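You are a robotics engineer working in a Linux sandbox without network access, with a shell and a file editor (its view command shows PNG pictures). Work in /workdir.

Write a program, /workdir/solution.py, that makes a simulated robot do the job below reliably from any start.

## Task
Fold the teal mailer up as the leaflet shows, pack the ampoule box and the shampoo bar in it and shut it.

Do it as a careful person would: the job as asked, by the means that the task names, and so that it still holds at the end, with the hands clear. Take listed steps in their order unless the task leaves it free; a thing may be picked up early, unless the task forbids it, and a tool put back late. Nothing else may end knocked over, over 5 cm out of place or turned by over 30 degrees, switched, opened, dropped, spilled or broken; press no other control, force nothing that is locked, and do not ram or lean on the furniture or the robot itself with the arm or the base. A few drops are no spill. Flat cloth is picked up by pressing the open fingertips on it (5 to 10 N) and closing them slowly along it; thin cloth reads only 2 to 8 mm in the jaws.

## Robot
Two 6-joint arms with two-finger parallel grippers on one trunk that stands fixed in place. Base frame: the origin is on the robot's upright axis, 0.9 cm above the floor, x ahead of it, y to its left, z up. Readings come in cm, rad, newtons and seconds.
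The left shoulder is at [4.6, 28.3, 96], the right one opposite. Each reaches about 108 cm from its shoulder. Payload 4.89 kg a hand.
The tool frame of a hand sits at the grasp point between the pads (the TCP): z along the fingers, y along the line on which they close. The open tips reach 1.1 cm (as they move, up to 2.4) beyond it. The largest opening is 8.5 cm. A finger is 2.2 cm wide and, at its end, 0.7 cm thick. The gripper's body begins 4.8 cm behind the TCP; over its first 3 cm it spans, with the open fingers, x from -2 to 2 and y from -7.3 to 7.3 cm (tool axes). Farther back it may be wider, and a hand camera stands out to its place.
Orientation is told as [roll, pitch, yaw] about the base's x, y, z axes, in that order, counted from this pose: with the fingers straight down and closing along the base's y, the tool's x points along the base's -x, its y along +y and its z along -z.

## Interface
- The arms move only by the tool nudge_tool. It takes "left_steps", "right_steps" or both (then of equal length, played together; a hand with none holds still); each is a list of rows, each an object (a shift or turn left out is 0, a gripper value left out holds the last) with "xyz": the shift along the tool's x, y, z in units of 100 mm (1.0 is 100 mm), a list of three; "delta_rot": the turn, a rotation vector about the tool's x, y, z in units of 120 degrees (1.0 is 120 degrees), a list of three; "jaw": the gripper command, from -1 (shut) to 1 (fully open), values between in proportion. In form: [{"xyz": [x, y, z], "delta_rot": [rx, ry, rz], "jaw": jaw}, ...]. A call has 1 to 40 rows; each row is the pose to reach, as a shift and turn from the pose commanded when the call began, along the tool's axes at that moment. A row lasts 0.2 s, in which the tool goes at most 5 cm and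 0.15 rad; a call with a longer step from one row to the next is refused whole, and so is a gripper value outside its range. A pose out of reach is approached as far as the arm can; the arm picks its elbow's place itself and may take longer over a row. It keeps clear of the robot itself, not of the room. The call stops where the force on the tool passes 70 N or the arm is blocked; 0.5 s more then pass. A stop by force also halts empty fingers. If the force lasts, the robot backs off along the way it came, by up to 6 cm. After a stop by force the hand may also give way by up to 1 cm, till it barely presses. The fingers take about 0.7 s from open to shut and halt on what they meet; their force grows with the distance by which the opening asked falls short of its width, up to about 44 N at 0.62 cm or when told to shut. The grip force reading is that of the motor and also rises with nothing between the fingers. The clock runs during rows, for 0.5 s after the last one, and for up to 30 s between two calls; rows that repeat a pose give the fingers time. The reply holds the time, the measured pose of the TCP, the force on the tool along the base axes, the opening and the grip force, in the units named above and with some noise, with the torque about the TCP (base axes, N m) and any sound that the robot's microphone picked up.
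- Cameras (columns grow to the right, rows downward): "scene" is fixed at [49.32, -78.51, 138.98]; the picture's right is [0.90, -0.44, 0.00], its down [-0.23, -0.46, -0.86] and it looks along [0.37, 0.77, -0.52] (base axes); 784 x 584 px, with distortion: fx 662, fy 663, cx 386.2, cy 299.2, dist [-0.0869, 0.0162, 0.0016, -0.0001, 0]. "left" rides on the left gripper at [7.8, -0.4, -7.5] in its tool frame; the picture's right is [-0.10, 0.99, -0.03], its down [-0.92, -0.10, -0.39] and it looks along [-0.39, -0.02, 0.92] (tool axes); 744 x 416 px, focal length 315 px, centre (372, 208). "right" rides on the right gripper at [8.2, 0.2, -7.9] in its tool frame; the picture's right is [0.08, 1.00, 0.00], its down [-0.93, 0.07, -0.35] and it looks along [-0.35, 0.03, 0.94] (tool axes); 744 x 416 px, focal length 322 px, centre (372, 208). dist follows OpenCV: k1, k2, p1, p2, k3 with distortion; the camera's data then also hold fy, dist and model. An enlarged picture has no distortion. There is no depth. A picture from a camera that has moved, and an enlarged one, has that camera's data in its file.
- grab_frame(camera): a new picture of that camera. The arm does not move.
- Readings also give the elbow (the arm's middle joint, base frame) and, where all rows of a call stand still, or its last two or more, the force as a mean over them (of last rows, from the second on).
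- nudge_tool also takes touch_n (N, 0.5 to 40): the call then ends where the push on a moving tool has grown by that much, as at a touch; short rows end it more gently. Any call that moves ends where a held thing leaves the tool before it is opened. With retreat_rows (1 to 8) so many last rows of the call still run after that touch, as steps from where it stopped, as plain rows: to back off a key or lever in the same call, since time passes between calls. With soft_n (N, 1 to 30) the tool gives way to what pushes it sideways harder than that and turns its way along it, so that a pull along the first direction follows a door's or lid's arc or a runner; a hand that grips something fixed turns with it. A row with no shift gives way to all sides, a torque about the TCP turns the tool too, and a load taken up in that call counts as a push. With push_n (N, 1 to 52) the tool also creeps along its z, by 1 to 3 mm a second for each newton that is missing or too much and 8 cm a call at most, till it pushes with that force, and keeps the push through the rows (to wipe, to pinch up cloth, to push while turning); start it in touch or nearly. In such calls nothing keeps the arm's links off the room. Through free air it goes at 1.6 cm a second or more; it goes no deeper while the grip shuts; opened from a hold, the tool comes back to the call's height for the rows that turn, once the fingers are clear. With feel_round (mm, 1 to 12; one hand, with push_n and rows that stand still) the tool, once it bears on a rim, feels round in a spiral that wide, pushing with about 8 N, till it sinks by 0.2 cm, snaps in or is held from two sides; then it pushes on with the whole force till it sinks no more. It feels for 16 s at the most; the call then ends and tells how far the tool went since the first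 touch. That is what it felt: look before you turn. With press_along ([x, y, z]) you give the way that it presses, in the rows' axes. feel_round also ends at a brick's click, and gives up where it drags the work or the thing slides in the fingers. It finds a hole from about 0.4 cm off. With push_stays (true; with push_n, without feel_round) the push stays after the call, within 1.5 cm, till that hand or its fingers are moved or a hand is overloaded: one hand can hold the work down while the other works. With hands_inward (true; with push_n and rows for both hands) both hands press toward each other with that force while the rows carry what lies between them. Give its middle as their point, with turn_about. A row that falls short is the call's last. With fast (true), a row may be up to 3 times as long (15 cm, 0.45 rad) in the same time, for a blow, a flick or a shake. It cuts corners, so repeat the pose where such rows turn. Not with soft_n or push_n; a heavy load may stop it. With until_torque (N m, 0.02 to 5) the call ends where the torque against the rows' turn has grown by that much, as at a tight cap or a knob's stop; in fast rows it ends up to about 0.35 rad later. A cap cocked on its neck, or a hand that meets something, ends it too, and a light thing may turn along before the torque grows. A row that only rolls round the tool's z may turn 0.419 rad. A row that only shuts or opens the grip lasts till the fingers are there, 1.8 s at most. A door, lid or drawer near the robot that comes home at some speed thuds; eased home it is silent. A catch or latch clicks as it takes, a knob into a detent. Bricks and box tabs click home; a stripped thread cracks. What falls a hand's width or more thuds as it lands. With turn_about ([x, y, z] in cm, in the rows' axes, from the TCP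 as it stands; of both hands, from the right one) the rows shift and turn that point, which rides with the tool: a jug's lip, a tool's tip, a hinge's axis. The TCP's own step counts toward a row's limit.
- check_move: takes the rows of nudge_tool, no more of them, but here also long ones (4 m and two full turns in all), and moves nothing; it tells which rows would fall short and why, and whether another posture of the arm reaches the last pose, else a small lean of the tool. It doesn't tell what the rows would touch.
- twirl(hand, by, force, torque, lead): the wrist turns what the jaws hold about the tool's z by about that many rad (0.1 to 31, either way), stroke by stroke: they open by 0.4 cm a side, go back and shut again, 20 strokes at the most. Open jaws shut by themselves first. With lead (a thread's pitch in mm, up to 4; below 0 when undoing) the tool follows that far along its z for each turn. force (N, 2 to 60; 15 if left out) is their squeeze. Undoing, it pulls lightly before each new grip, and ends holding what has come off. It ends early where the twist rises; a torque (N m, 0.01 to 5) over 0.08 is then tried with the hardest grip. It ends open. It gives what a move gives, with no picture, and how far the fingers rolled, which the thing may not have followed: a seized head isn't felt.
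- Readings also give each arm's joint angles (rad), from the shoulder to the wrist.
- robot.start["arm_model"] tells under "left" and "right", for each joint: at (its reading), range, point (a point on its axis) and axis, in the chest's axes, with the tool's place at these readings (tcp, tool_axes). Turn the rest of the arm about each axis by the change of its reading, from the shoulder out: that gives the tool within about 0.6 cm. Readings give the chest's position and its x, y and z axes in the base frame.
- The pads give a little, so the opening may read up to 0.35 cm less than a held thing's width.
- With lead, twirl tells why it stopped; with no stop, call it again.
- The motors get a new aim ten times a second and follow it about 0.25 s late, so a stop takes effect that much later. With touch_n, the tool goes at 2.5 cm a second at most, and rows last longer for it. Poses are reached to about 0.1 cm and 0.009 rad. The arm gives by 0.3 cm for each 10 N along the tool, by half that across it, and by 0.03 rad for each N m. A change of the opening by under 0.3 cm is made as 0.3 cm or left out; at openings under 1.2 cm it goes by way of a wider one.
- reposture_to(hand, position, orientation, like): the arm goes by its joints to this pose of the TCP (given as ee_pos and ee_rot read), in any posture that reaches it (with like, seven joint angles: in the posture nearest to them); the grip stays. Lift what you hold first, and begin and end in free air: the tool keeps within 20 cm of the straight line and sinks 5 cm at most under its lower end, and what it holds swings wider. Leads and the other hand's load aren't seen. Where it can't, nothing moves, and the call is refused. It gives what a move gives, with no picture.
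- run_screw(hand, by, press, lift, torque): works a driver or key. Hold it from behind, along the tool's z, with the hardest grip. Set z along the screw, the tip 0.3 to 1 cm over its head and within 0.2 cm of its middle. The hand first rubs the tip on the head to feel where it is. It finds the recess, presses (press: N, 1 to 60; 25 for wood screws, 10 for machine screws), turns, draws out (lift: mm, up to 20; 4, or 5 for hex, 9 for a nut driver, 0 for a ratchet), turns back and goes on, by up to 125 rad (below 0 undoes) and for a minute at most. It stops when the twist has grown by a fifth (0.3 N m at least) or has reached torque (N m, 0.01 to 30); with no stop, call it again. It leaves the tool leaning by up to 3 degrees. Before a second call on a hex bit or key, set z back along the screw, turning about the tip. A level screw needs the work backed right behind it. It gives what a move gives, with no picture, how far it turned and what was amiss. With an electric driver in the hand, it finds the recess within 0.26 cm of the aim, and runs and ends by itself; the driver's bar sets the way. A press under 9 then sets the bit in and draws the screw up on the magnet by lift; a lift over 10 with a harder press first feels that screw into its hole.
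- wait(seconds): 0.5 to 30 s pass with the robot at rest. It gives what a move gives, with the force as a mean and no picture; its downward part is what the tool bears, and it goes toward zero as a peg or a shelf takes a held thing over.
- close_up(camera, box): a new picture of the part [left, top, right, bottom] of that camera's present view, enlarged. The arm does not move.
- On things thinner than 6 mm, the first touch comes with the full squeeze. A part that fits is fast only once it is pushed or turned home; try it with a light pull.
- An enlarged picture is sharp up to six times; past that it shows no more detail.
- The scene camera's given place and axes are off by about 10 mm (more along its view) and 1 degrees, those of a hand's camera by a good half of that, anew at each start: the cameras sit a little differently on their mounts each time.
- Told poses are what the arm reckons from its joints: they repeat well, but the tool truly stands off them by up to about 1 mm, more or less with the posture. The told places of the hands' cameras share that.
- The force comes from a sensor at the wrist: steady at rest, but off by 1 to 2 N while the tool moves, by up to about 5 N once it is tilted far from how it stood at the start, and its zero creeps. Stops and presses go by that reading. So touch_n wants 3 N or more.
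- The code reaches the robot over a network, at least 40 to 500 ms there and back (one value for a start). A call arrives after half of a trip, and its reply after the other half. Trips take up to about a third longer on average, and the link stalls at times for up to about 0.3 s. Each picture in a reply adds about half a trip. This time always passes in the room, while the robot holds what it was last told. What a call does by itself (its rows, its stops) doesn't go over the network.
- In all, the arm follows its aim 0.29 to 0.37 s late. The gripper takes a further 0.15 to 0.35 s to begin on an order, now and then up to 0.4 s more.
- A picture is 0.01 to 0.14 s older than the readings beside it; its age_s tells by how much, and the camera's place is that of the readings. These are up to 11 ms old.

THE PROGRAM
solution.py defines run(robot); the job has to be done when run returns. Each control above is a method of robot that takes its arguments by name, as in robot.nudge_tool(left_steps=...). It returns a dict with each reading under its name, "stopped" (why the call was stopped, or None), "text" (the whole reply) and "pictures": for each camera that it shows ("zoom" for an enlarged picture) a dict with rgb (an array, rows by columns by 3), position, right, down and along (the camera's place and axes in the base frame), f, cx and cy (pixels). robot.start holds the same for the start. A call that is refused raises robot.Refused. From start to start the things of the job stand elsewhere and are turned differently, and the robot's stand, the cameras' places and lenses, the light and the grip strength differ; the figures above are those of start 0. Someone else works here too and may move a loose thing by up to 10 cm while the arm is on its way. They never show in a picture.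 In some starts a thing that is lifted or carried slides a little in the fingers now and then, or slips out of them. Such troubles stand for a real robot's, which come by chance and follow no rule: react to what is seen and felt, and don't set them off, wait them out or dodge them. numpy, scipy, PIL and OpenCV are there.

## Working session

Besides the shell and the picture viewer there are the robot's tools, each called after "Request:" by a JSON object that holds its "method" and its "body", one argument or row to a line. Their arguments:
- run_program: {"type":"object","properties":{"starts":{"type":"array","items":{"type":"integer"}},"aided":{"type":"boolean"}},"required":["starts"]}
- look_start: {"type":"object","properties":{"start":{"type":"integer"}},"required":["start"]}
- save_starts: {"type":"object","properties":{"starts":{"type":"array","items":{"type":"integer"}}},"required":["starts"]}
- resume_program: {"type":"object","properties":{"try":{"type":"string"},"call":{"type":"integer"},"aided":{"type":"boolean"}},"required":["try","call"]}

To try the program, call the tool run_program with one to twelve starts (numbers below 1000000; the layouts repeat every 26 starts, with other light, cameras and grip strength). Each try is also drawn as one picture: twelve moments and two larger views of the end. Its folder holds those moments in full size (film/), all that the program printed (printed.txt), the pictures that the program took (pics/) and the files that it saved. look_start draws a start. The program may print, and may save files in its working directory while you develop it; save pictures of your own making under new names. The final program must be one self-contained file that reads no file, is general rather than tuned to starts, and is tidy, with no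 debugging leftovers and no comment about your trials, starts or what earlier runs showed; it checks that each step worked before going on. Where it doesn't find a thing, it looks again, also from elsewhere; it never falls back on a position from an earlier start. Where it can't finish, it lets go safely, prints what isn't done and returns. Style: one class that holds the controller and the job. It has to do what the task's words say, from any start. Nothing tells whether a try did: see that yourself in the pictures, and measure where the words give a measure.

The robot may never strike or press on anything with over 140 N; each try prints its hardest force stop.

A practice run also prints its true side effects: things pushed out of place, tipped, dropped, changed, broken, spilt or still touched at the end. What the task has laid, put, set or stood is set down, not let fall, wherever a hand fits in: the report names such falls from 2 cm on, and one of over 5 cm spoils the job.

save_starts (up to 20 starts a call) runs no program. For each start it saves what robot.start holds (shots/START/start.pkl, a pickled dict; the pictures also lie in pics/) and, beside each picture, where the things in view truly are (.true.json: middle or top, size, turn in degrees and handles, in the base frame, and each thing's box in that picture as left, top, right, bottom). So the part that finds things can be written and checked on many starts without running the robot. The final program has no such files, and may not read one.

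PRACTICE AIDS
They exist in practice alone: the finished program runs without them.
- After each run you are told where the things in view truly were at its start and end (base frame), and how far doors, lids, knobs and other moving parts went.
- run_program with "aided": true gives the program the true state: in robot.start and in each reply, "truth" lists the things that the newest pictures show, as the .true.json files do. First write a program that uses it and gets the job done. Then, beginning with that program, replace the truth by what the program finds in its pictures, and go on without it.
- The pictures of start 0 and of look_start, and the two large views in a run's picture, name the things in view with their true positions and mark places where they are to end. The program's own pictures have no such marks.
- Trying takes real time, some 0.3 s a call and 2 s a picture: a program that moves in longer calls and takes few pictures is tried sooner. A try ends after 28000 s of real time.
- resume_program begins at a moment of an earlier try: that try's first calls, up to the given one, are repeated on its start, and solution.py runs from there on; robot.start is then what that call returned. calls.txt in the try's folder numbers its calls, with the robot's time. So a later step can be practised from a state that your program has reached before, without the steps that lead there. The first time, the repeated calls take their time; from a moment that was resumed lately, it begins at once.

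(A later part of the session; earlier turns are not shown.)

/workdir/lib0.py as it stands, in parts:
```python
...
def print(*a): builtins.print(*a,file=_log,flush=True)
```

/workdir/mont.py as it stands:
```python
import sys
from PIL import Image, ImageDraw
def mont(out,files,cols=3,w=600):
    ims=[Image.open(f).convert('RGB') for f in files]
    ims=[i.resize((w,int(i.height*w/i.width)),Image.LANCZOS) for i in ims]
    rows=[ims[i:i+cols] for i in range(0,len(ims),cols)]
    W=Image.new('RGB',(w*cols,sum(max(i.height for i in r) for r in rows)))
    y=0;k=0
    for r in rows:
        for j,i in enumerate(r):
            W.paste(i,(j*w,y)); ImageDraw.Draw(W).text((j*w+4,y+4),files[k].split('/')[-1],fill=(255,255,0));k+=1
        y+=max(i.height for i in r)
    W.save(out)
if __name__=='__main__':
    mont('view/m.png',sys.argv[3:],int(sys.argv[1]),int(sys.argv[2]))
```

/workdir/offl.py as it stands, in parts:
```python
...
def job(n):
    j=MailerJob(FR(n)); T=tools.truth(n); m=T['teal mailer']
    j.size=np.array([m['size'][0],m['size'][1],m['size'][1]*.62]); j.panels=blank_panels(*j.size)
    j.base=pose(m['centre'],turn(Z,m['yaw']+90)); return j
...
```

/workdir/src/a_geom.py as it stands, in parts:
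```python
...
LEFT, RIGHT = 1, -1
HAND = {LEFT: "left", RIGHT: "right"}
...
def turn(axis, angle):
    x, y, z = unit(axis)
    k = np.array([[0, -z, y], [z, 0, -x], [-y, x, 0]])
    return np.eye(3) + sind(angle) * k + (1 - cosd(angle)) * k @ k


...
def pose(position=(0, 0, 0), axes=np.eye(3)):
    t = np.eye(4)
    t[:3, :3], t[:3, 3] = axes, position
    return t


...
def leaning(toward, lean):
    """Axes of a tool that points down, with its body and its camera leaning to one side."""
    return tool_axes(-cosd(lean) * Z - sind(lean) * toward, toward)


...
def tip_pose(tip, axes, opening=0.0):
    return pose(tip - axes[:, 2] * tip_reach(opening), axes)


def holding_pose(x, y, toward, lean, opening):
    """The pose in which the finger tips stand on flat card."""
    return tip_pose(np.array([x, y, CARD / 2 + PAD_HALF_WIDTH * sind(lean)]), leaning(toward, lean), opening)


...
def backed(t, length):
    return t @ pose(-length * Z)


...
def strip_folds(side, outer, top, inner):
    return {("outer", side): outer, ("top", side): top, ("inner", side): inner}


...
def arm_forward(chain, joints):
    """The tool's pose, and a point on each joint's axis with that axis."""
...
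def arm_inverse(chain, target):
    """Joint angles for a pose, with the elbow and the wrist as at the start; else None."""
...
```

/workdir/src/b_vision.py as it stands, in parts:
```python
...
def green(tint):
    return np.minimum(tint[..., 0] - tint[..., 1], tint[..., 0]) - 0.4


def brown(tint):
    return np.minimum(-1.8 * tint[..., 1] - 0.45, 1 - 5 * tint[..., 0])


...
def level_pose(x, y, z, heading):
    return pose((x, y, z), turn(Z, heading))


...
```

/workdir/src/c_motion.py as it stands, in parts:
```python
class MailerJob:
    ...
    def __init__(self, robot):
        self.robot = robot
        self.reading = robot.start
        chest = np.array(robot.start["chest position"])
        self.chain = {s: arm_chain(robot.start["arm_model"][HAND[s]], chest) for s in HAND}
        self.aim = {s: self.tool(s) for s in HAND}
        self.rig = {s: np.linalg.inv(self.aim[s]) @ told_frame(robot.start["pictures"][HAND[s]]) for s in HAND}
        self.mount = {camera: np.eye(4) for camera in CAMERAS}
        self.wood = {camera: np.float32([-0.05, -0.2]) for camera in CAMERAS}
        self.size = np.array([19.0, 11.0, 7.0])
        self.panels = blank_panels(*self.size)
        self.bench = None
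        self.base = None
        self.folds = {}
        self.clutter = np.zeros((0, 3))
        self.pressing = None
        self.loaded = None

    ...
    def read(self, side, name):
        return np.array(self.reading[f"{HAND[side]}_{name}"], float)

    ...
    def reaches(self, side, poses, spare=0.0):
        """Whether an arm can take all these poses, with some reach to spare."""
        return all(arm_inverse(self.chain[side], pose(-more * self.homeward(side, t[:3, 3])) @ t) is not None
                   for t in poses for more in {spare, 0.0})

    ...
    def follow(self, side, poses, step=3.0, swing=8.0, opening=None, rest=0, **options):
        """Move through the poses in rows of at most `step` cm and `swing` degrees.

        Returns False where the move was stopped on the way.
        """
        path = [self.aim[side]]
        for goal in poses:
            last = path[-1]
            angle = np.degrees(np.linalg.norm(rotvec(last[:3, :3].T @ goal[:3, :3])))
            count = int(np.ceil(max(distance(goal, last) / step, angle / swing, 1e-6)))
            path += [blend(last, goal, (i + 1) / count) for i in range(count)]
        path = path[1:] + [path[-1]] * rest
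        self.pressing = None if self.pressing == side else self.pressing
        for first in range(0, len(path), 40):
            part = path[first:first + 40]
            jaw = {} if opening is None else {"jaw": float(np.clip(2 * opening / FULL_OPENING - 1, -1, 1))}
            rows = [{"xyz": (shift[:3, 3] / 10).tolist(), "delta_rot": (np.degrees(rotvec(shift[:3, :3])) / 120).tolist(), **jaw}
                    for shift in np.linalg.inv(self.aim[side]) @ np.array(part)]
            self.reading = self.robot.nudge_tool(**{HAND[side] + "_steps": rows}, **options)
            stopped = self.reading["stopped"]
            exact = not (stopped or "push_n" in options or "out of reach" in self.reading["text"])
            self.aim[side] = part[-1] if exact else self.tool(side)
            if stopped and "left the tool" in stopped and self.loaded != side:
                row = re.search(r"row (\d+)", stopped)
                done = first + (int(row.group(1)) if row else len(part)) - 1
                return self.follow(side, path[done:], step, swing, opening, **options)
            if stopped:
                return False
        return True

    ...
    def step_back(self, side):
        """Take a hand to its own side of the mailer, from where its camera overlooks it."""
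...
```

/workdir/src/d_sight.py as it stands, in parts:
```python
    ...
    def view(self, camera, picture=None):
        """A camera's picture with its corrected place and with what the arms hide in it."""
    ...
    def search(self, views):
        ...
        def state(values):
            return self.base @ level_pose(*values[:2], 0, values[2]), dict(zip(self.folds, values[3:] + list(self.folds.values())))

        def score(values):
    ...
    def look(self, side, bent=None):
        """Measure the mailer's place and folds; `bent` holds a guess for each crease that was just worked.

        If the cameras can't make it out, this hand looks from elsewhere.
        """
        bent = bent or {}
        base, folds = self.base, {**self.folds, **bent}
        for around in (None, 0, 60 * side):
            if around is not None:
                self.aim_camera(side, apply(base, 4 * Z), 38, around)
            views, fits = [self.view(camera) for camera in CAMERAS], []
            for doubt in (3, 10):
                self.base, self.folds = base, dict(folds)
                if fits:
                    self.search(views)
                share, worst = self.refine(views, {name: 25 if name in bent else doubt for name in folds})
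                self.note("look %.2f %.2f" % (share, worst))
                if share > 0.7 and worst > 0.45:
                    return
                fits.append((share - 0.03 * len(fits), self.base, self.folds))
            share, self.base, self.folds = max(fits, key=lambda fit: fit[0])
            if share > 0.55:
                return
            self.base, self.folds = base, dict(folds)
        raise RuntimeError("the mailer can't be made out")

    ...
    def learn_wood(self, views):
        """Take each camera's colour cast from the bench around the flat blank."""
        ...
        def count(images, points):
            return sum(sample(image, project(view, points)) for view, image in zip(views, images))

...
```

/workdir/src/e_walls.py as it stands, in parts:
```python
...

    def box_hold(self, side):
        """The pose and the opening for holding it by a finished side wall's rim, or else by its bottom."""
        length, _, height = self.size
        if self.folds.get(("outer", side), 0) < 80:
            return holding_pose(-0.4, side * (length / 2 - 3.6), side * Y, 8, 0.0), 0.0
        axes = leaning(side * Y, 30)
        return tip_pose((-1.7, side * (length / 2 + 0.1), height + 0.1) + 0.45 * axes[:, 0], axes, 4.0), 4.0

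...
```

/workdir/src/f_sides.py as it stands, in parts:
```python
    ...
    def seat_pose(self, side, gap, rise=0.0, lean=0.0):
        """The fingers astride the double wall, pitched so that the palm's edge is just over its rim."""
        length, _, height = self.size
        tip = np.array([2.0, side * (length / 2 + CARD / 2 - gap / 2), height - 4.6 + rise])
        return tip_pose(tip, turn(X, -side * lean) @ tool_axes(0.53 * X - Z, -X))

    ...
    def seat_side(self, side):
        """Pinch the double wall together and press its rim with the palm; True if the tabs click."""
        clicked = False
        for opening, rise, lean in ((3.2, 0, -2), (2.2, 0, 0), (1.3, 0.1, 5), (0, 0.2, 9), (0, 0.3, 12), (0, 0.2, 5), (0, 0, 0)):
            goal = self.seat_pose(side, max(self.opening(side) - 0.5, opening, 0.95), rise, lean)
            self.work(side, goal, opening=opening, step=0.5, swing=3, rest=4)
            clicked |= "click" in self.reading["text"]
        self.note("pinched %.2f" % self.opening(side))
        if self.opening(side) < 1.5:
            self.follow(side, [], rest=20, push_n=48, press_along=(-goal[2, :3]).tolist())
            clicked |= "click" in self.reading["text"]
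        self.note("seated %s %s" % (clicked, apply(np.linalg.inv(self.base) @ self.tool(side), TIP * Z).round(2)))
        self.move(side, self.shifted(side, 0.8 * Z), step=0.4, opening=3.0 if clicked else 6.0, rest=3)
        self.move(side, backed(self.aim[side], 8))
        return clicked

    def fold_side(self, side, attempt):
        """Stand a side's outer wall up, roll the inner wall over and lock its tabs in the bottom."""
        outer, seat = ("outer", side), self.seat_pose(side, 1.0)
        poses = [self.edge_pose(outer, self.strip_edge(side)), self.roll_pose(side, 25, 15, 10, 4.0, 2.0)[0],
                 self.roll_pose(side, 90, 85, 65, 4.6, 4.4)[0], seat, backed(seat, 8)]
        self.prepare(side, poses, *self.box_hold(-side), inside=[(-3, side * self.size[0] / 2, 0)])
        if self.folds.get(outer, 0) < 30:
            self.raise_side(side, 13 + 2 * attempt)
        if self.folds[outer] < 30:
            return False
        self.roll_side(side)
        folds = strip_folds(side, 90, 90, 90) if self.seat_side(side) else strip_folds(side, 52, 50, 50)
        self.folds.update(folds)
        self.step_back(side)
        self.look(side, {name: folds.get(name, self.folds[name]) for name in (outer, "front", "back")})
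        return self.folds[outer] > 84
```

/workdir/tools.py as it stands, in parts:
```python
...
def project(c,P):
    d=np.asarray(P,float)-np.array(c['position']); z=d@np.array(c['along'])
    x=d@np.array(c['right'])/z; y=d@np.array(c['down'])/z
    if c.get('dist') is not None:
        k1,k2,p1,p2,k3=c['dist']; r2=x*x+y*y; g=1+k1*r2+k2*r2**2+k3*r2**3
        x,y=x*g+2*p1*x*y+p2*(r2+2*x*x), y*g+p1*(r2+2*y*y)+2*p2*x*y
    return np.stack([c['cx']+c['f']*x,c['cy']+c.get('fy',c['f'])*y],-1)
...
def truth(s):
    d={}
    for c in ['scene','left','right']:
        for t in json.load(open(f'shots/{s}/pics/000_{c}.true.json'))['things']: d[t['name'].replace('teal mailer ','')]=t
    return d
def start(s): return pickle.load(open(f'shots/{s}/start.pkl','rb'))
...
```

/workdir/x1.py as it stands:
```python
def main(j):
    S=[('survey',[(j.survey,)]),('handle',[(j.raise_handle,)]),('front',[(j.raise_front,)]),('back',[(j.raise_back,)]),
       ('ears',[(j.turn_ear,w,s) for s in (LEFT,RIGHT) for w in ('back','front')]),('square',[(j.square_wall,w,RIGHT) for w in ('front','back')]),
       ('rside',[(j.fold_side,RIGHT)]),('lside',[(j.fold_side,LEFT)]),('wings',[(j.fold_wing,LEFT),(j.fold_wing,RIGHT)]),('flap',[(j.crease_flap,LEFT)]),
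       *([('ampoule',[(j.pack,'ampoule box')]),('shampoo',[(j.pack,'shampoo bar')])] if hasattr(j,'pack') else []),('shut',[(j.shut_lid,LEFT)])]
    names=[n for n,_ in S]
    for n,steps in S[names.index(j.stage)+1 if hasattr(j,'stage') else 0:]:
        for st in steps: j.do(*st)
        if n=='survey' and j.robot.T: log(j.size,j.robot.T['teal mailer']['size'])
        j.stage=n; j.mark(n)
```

```bash
cd /workdir && python3 mont.py 2 700 runs/043_start25/film/10_808s.png runs/043_start16/film/10_*.png runs/043_start9/film/10_*.png shots/2/pics/000_scene.png
```

```text
(no output)
```

View /workdir/view/m.png

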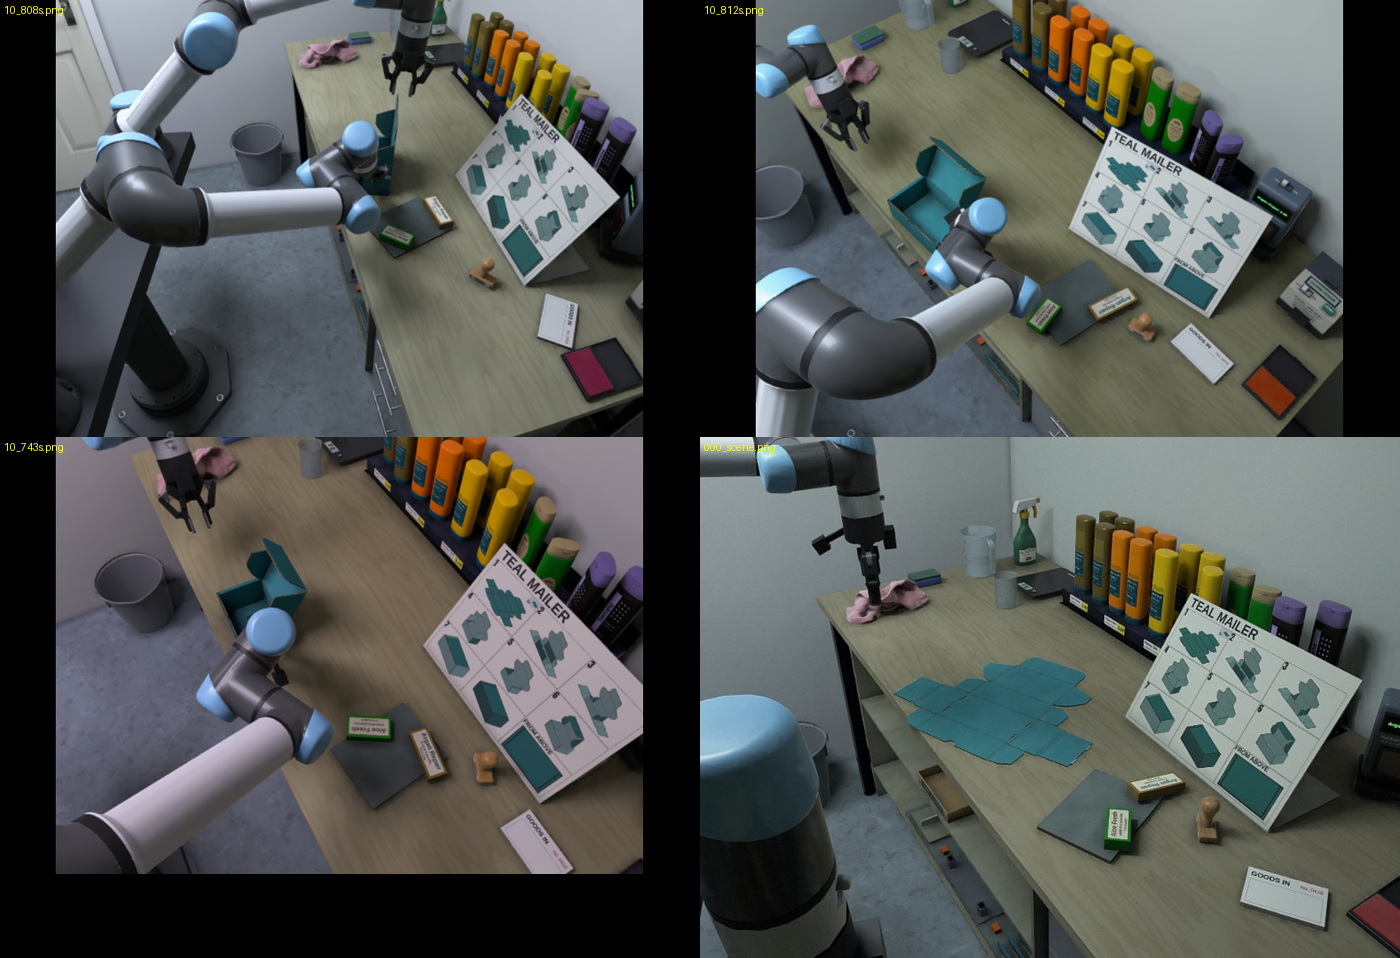

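```bash
cd /workdir && python3 - <<'E'
import re
def sub(p,a,b,n=1):
    s=open(p).read(); assert s.count(a)>=1,(p,a); open(p,'w').write(s.replace(a,b) if n==0 else s.replace(a,b,n))
sub('src/e_walls.py','''    def box_hold(self, side):
        """The pose and the opening for holding it by a finished side wall's rim, or else by its bottom."""
        length, _, height = self.size
        if self.folds.get(("outer", side), 0) < 80:
            return holding_pose(-0.4, side * (length / 2 - 3.6), side * Y, 8, 0.0), 0.0
''','''    def bottom_hold(self, side):
        return holding_pose(-0.4, side * (self.size[0] / 2 - 3.9), side * Y, 8, 0.0), 0.0

    def rim_hold(self, side):
        length, _, height = self.size
''')
sub('src/f_sides.py','self.box_hold','self.bottom_hold')
sub('src/g_lid.py','self.box_hold','self.rim_hold',0)
sub('src/f_sides.py','height - 4.6 + rise','max(height - 4.6, 2.4) + rise')
sub('src/f_sides.py','''        clicked = False
''','''        self.clicks = 0
''')
sub('src/f_sides.py','''            clicked |= "click" in self.reading["text"]
''','',0)
sub('src/f_sides.py','(clicked, apply','(self.clicks, apply')
sub('src/f_sides.py','3.0 if clicked else','3.0 if self.clicks else')
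sub('src/f_sides.py','return clicked','return self.clicks > 0')
sub('src/f_sides.py','''        folds = strip_folds(side, 90, 90, 90) if self.seat_side(side) else strip_folds(side, 52, 50, 50)
        self.folds.update(folds)
        self.step_back(side)
        self.look(side, {name: folds.get(name, self.folds[name]) for name in (outer, "front", "back")})
        return self.folds[outer] > 84
''','''        folds = strip_folds(side, 90, 90, 90) if self.seat_side(side) else strip_folds(side, 52, 50, 50)
        self.folds.update(folds)
        self.step_back(side)
        self.look(side, {} if self.clicks else folds)
        if self.folds[outer] > 84 - 6 * bool(self.clicks):
            self.locked.update({(name, side): 90 for name in ("outer", "top", "inner", "front ear", "back ear")}, front=88.5, back=88.5)
            self.folds.update(self.locked)
        return outer in self.locked
''')
sub('src/c_motion.py','''        self.folds = {}
''','''        self.folds = {}
        self.locked = {}
        self.clicks = 0
''')
sub('src/c_motion.py','''            stopped = self.reading["stopped"]
''','''            self.clicks += len(re.findall(r"heard:.*click", self.reading["text"]))
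            stopped = self.reading["stopped"]
''')
sub('src/d_sight.py','''{name: 25 if name in bent else doubt for name in folds})''','''{name: 25 if name in bent else doubt for name in folds if name not in self.locked})''')
sub('src/d_sight.py','''            return self.base @ level_pose(*values[:2], 0, values[2]), dict(zip(self.folds, values[3:] + list(self.folds.values())))
''','''            folds = dict(zip(self.folds, values[3:] + list(self.folds.values())))
            return self.base @ level_pose(*values[:2], 0, values[2]), {**folds, **self.locked}
''')
import tools, numpy as np
for s in range(26):
    T=tools.truth(s); print(s,T['teal mailer']['size'][:2],*[(T[n]['size'],round(T[n]['foot_top_z'][0]-T['teal mailer']['foot_top_z'][0],1),T[n]['tilt']) for n in('ampoule box','shampoo bar') if n in T])
E
cat > t_item.py <<'E'
from offl import *
ims=[]
for s in range(0,26,2):
    j=job(s); T=tools.truth(s); v=j.view('scene',j.robot.start['pictures']['scene']); j.learn_wood([v])
    c=project(v,(np.array(T['ampoule box']['centre'])+T['shampoo bar']['centre'])/2).astype(int); sl=np.s_[c[1]-60:c[1]+60,c[0]-70:c[0]+90]
    m=np.stack([brown(v.tint)>0,green(v.tint)>0,0*v.hidden],-1)*255
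    ims.append(np.hstack([255*(v.rgb[sl]/255)**.7,m[sl]]))
ims=ims[:12]
cv2.imwrite('view/m.png',cv2.resize(np.vstack([np.hstack(ims[i:i+3]) for i in range(0,12,3)]).astype(np.uint8)[...,::-1],None,fx=1.5,fy=1.5))
E
python3 t_item.py
```

```text
0 [19.4, 10.6] ([10.9, 4.1, 1.9], 0.8, 0) ([8.4, 4.6, 2.1], 0.8, 0)
1 [18.3, 11.8] ([10.4, 4.0, 2.1], 0.7, 0) ([8.2, 4.5, 2.1], 0.7, 0)
2 [20.2, 10.7] ([10.6, 4.0, 1.9], 0.0, 7) ([7.9, 4.3, 2.4], 0.8, 0)
3 [17.7, 11.9] ([10.3, 3.9, 1.9], 0.8, 0) ([8.0, 4.3, 2.2], 0.8, 0)
4 [18.2, 10.8] ([11.3, 4.3, 2.0], 0.8, 0) ([8.7, 4.7, 2.1], 0.8, 0)
5 [19.2, 11.6] ([11.3, 4.3, 2.1], 0.0, 7) ([9.1, 4.9, 2.3], 0.7, 0)
6 [17.3, 11.3] ([10.2, 3.9, 2.1], 0.7, 0) ([8.9, 4.8, 2.1], 0.8, 0)
7 [19.3, 11.1] ([11.0, 4.2, 1.8], 0.8, 0) ([8.7, 4.7, 2.0], 0.8, 0)
8 [18.1, 10.7] ([11.3, 4.3, 2.1], 0.0, 7) ([8.3, 4.5, 2.0], 0.8, 0)
9 [17.1, 10.9] ([10.5, 4.0, 2.1], 0.8, 0) ([9.1, 4.9, 2.1], 0.8, 0)
10 [20.4, 10.7] ([11.4, 4.3, 2.0], 0.8, 0) ([8.0, 4.3, 2.2], 0.8, 0)
11 [19.5, 10.4] ([10.2, 3.9, 1.9], 0.0, 6) ([8.0, 4.3, 2.3], 0.8, 0)
12 [19.4, 11.0] ([11.8, 4.5, 1.9], 0.8, 0) ([8.3, 4.5, 2.3], 0.8, 0)
13 [17.4, 11.7] ([10.6, 4.0, 2.1], 0.8, 0) ([8.8, 4.8, 2.3], 0.8, 0)
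14 [17.6, 10.6] ([11.7, 4.5, 2.0], 0.0, 7) ([8.6, 4.7, 2.2], 0.7, 0)
15 [20.1, 11.9] ([11.4, 4.4, 2.1], 0.8, 0) ([8.9, 4.8, 2.0], 0.8, 0)
16 [19.6, 11.8] ([11.6, 4.4, 2.1], 0.8, 0) ([8.2, 4.4, 2.0], 0.8, 0)
17 [20.3, 10.7] ([10.7, 4.1, 1.9], 0.8, 0) ([8.0, 4.4, 2.3], 0.8, 0)
18 [19.4, 11.3] ([11.8, 4.5, 1.9], 0.0, 6) ([8.9, 4.8, 2.2], 0.0, 7)
19 [18.8, 10.9] ([11.5, 4.4, 2.1], 0.8, 0) ([7.9, 4.3, 2.2], 0.0, 7)
20 [19.8, 10.4] ([10.9, 4.1, 2.1], 0.8, 0) ([8.2, 4.4, 2.1], 0.8, 0)
21 [18.9, 11.0] ([10.5, 4.0, 2.2], 0.8, 0) ([8.1, 4.4, 2.1], 0.8, 0)
22 [18.7, 11.9] ([10.7, 4.1, 1.9], 0.7, 0) ([9.0, 4.9, 2.1], 0.7, 0)
23 [19.1, 11.7] ([11.9, 4.5, 1.9], 0.8, 0) ([8.9, 4.8, 2.1], 0.8, 0)
24 [18.6, 11.3] ([11.0, 4.2, 2.0], 0.8, 0) ([9.2, 5.0, 2.4], 0.0, 6)
25 [19.8, 11.7] ([10.9, 4.2, 2.1], 0.7, 0) ([8.2, 4.4, 2.3], 0.7, 0)
```

View /workdir/view/m.png

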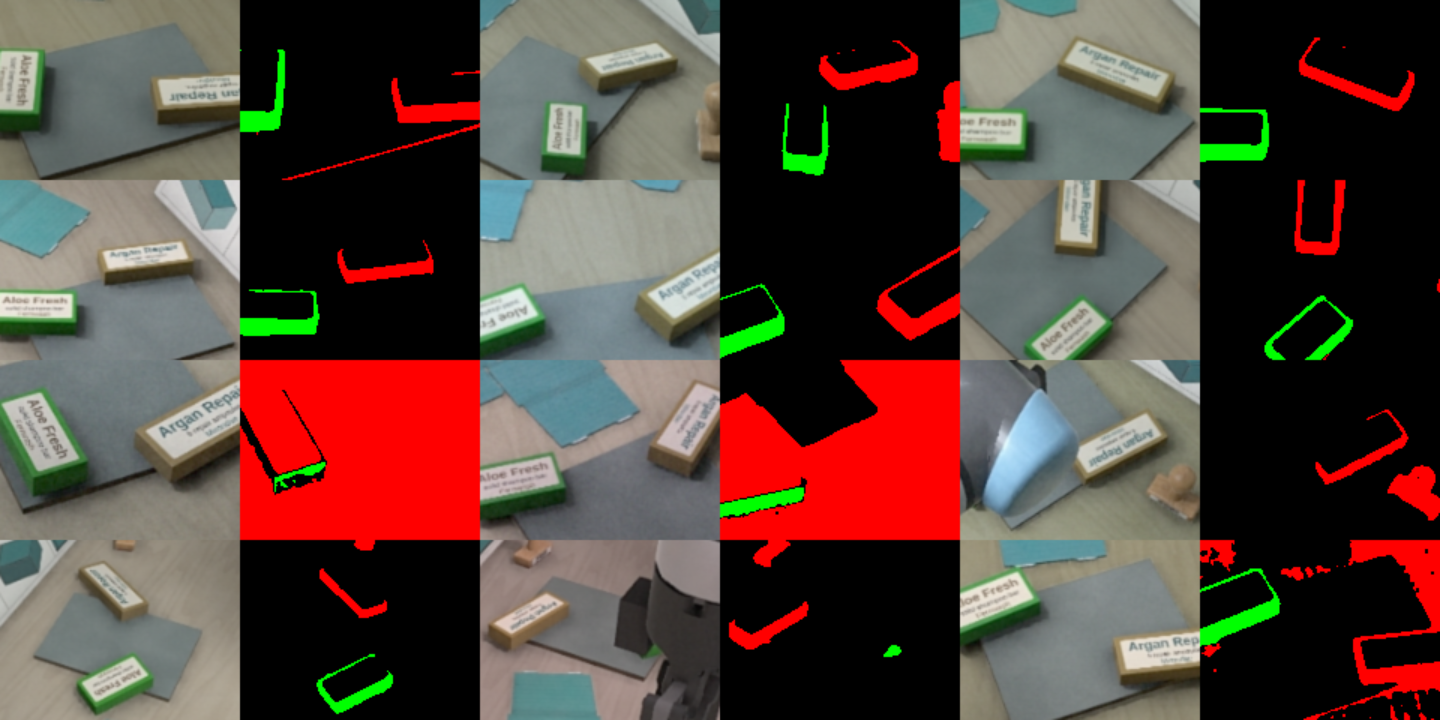

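```bash
cd /workdir && cat > t3.py <<'E'
from offl import *
for s in range(26):
    j=job(s); T=tools.truth(s); z0=T['teal mailer']['foot_top_z'][0]; o=[]
    for n in ('ampoule box','shampoo bar'):
        t=T[n]; l,w,h=t['size']; P=pose(t['centre'],turn(Z,t['yaw'])); o.append(f"{n[:3]}({t['centre'][0]:.0f},{t['centre'][1]:.0f},{t['yaw']:.0f})")
        for side in (RIGHT,LEFT):
            r='-'
            for lean,end,cam in itertools.product(range(0,50,4),(1,-1),(0,180)):
                g=P@tip_pose((end*(l/2-2.5),0,h/2-1.1),leaning(end*X,lean)@turn(Z,cam),w)
                if j.reaches(side,[g,pose(3*Z)@g,backed(g,6)],0.5):
                    pts=arm_forward(j.chain[side],arm_inverse(j.chain[side],g))[1]
                    r=f"{lean}{'u' if cam else 'd'}/{pts[2,2]-z0:.0f},{pts[3,2]-z0:.0f}"; break
            o.append(HAND[side][0]+r)
    print(s,j.base[:2,3].round(),*o)
print(j.chain[RIGHT]['point'].round(1),j.chain[RIGHT]['tool'][:3,3],j.chain[RIGHT]['range'].round(2).tolist())
E
python3 t3.py
```

```text
0 [77. 16.] amp(87,-25,159) r0d/45,28 l32d/27,19 sha(72,-17,-117) r0d/52,28 l0d/35,28
1 [74. -1.] amp(78,-30,-57) r0d/49,28 l20d/29,23 sha(66,-36,93) r0d/55,28 l20d/31,24
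2 [72. 35.] amp(97,1,-171) r20d/31,23 l20d/29,23 sha(86,-8,66) r0d/36,29 l-
3 [77. 15.] amp(84,-16,-163) r0d/45,28 l20d/29,24 sha(71,-16,-123) r0d/52,28 l0d/36,28
4 [74. 14.] amp(93,-12,-48) r8d/33,27 l24d/30,22 sha(78,-14,-22) r0d/46,28 l0d/33,28
5 [71. 39.] amp(92,1,176) r8d/31,27 l8d/33,26 sha(71,2,-153) r0d/47,28 l0d/48,28
6 [72.  9.] amp(86,-23,-19) r0d/40,28 l28d/28,21 sha(72,-24,-31) r0d/51,28 l4d/33,27
7 [79. 30.] amp(97,6,-110) r32d/27,21 l- sha(85,2,42) r0d/36,28 l0d/35,28
8 [73. 12.] amp(84,-22,27) r0d/41,28 l- sha(66,-22,-167) r0d/54,28 l0d/37,28
9 [78. 18.] amp(88,-25,-103) r0d/43,28 l- sha(81,-14,146) r0d/46,28 l4d/33,27
10 [77. 40.] amp(96,12,-130) r32d/29,19 l20d/29,25 sha(86,0,9) r0d/35,28 l0d/35,28
11 [73.  8.] amp(88,-35,-61) r0d/40,28 l- sha(78,-38,-38) r0d/49,28 l40d/24,16
12 [65. 42.] amp(90,-1,17) r0d/33,28 l8d/33,27 sha(76,1,-85) r0d/43,28 l0d/43,28
13 [71. 17.] amp(90,-18,27) r0d/40,28 l- sha(73,-10,159) r0d/50,28 l0d/42,28
14 [71. 12.] amp(85,-14,-134) r0d/44,28 l- sha(66,-17,-2) r0d/53,28 l0d/40,28
15 [71. 21.] amp(88,-22,-57) r0d/40,28 l24d/28,22 sha(74,-12,168) r0d/50,28 l0d/40,28
16 [76.  0.] amp(83,-45,160) r0d/49,28 l- sha(70,-34,-175) r0d/55,28 l40d/26,18
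17 [79. 21.] amp(93,-13,32) r0d/36,28 l- sha(78,-16,76) r0d/47,28 l12d/33,27
18 [77. 28.] amp(98,-14,-21) r8d/30,26 l36d/27,17 sha(86,1,69) r0d/33,28 l0d/32,28
19 [74. 11.] amp(85,-26,26) r0d/42,28 l- sha(66,-34,92) r0d/56,28 l16d/32,25
20 [71. 26.] amp(90,-3,75) r4d/32,28 l- sha(74,-8,56) r0d/46,28 l0d/40,28
21 [76. 19.] amp(86,-22,158) r0d/45,28 l24d/29,22 sha(76,-16,173) r0d/50,28 l0d/35,28
22 [73. 38.] amp(90,4,13) r8d/32,26 l4d/34,27 sha(72,7,32) r0u/40,28 l0d/48,28
23 [71. 30.] amp(86,5,-147) r0d/33,28 l0d/37,28 sha(74,-8,109) r0d/47,28 l0d/41,28
24 [74. 24.] amp(85,-17,127) r0d/43,28 l12d/31,26 sha(69,-7,71) r0d/49,28 l0d/45,28
25 [78. 44.] amp(94,13,-73) r- l4d/33,28 sha(82,4,148) r0d/36,28 l0d/42,28
[[  6.  -42.   96. ]
 [ 13.2 -30.2  96. ]
 [ -5.2 -34.3 136.3]
 [ 28.2 -54.8 135.6]
 [ 34.8 -44.  135.6]
 [ 43.4 -49.2 125.6]] [ 43.36 -49.25 111.4 ] [[-2.97, 2.97], [-1.66, 1.95], [0.03, 2.86], [-1.15, 4.76], [-2.97, 2.97], [-3.05, 3.05]]
```

```bash
cd /workdir && f=$(ls runs/04[0-2]*/pics/*zoom.json runs/03*/pics/*zoom.json | head -1); echo $f; cat $f | tr -d ' \n' | cut -c1-500; echo; cat $(dirname $f)/000_scene.json | tr -d ' \n' | cut -c1-500; echo; file ${f%.json}.png; grep close_up $(dirname $f)/../calls.txt | head -2
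```

```text
runs/036_start4/pics/338_zoom.json
{"position":[63.4,-71.01,157.84],"right":[0.9411,-0.3383,0.0],"down":[-0.2309,-0.6423,-0.7308],"along":[0.2472,0.6877,-0.6826],"f":2048.8,"cx":827.0,"cy":355.1,"age_s":0.073}


17 37.4 s close_up
19 41.5 s close_upcat: runs/036_start4/pics/000_scene.json: No such file or directory
bash: file: command not found
```

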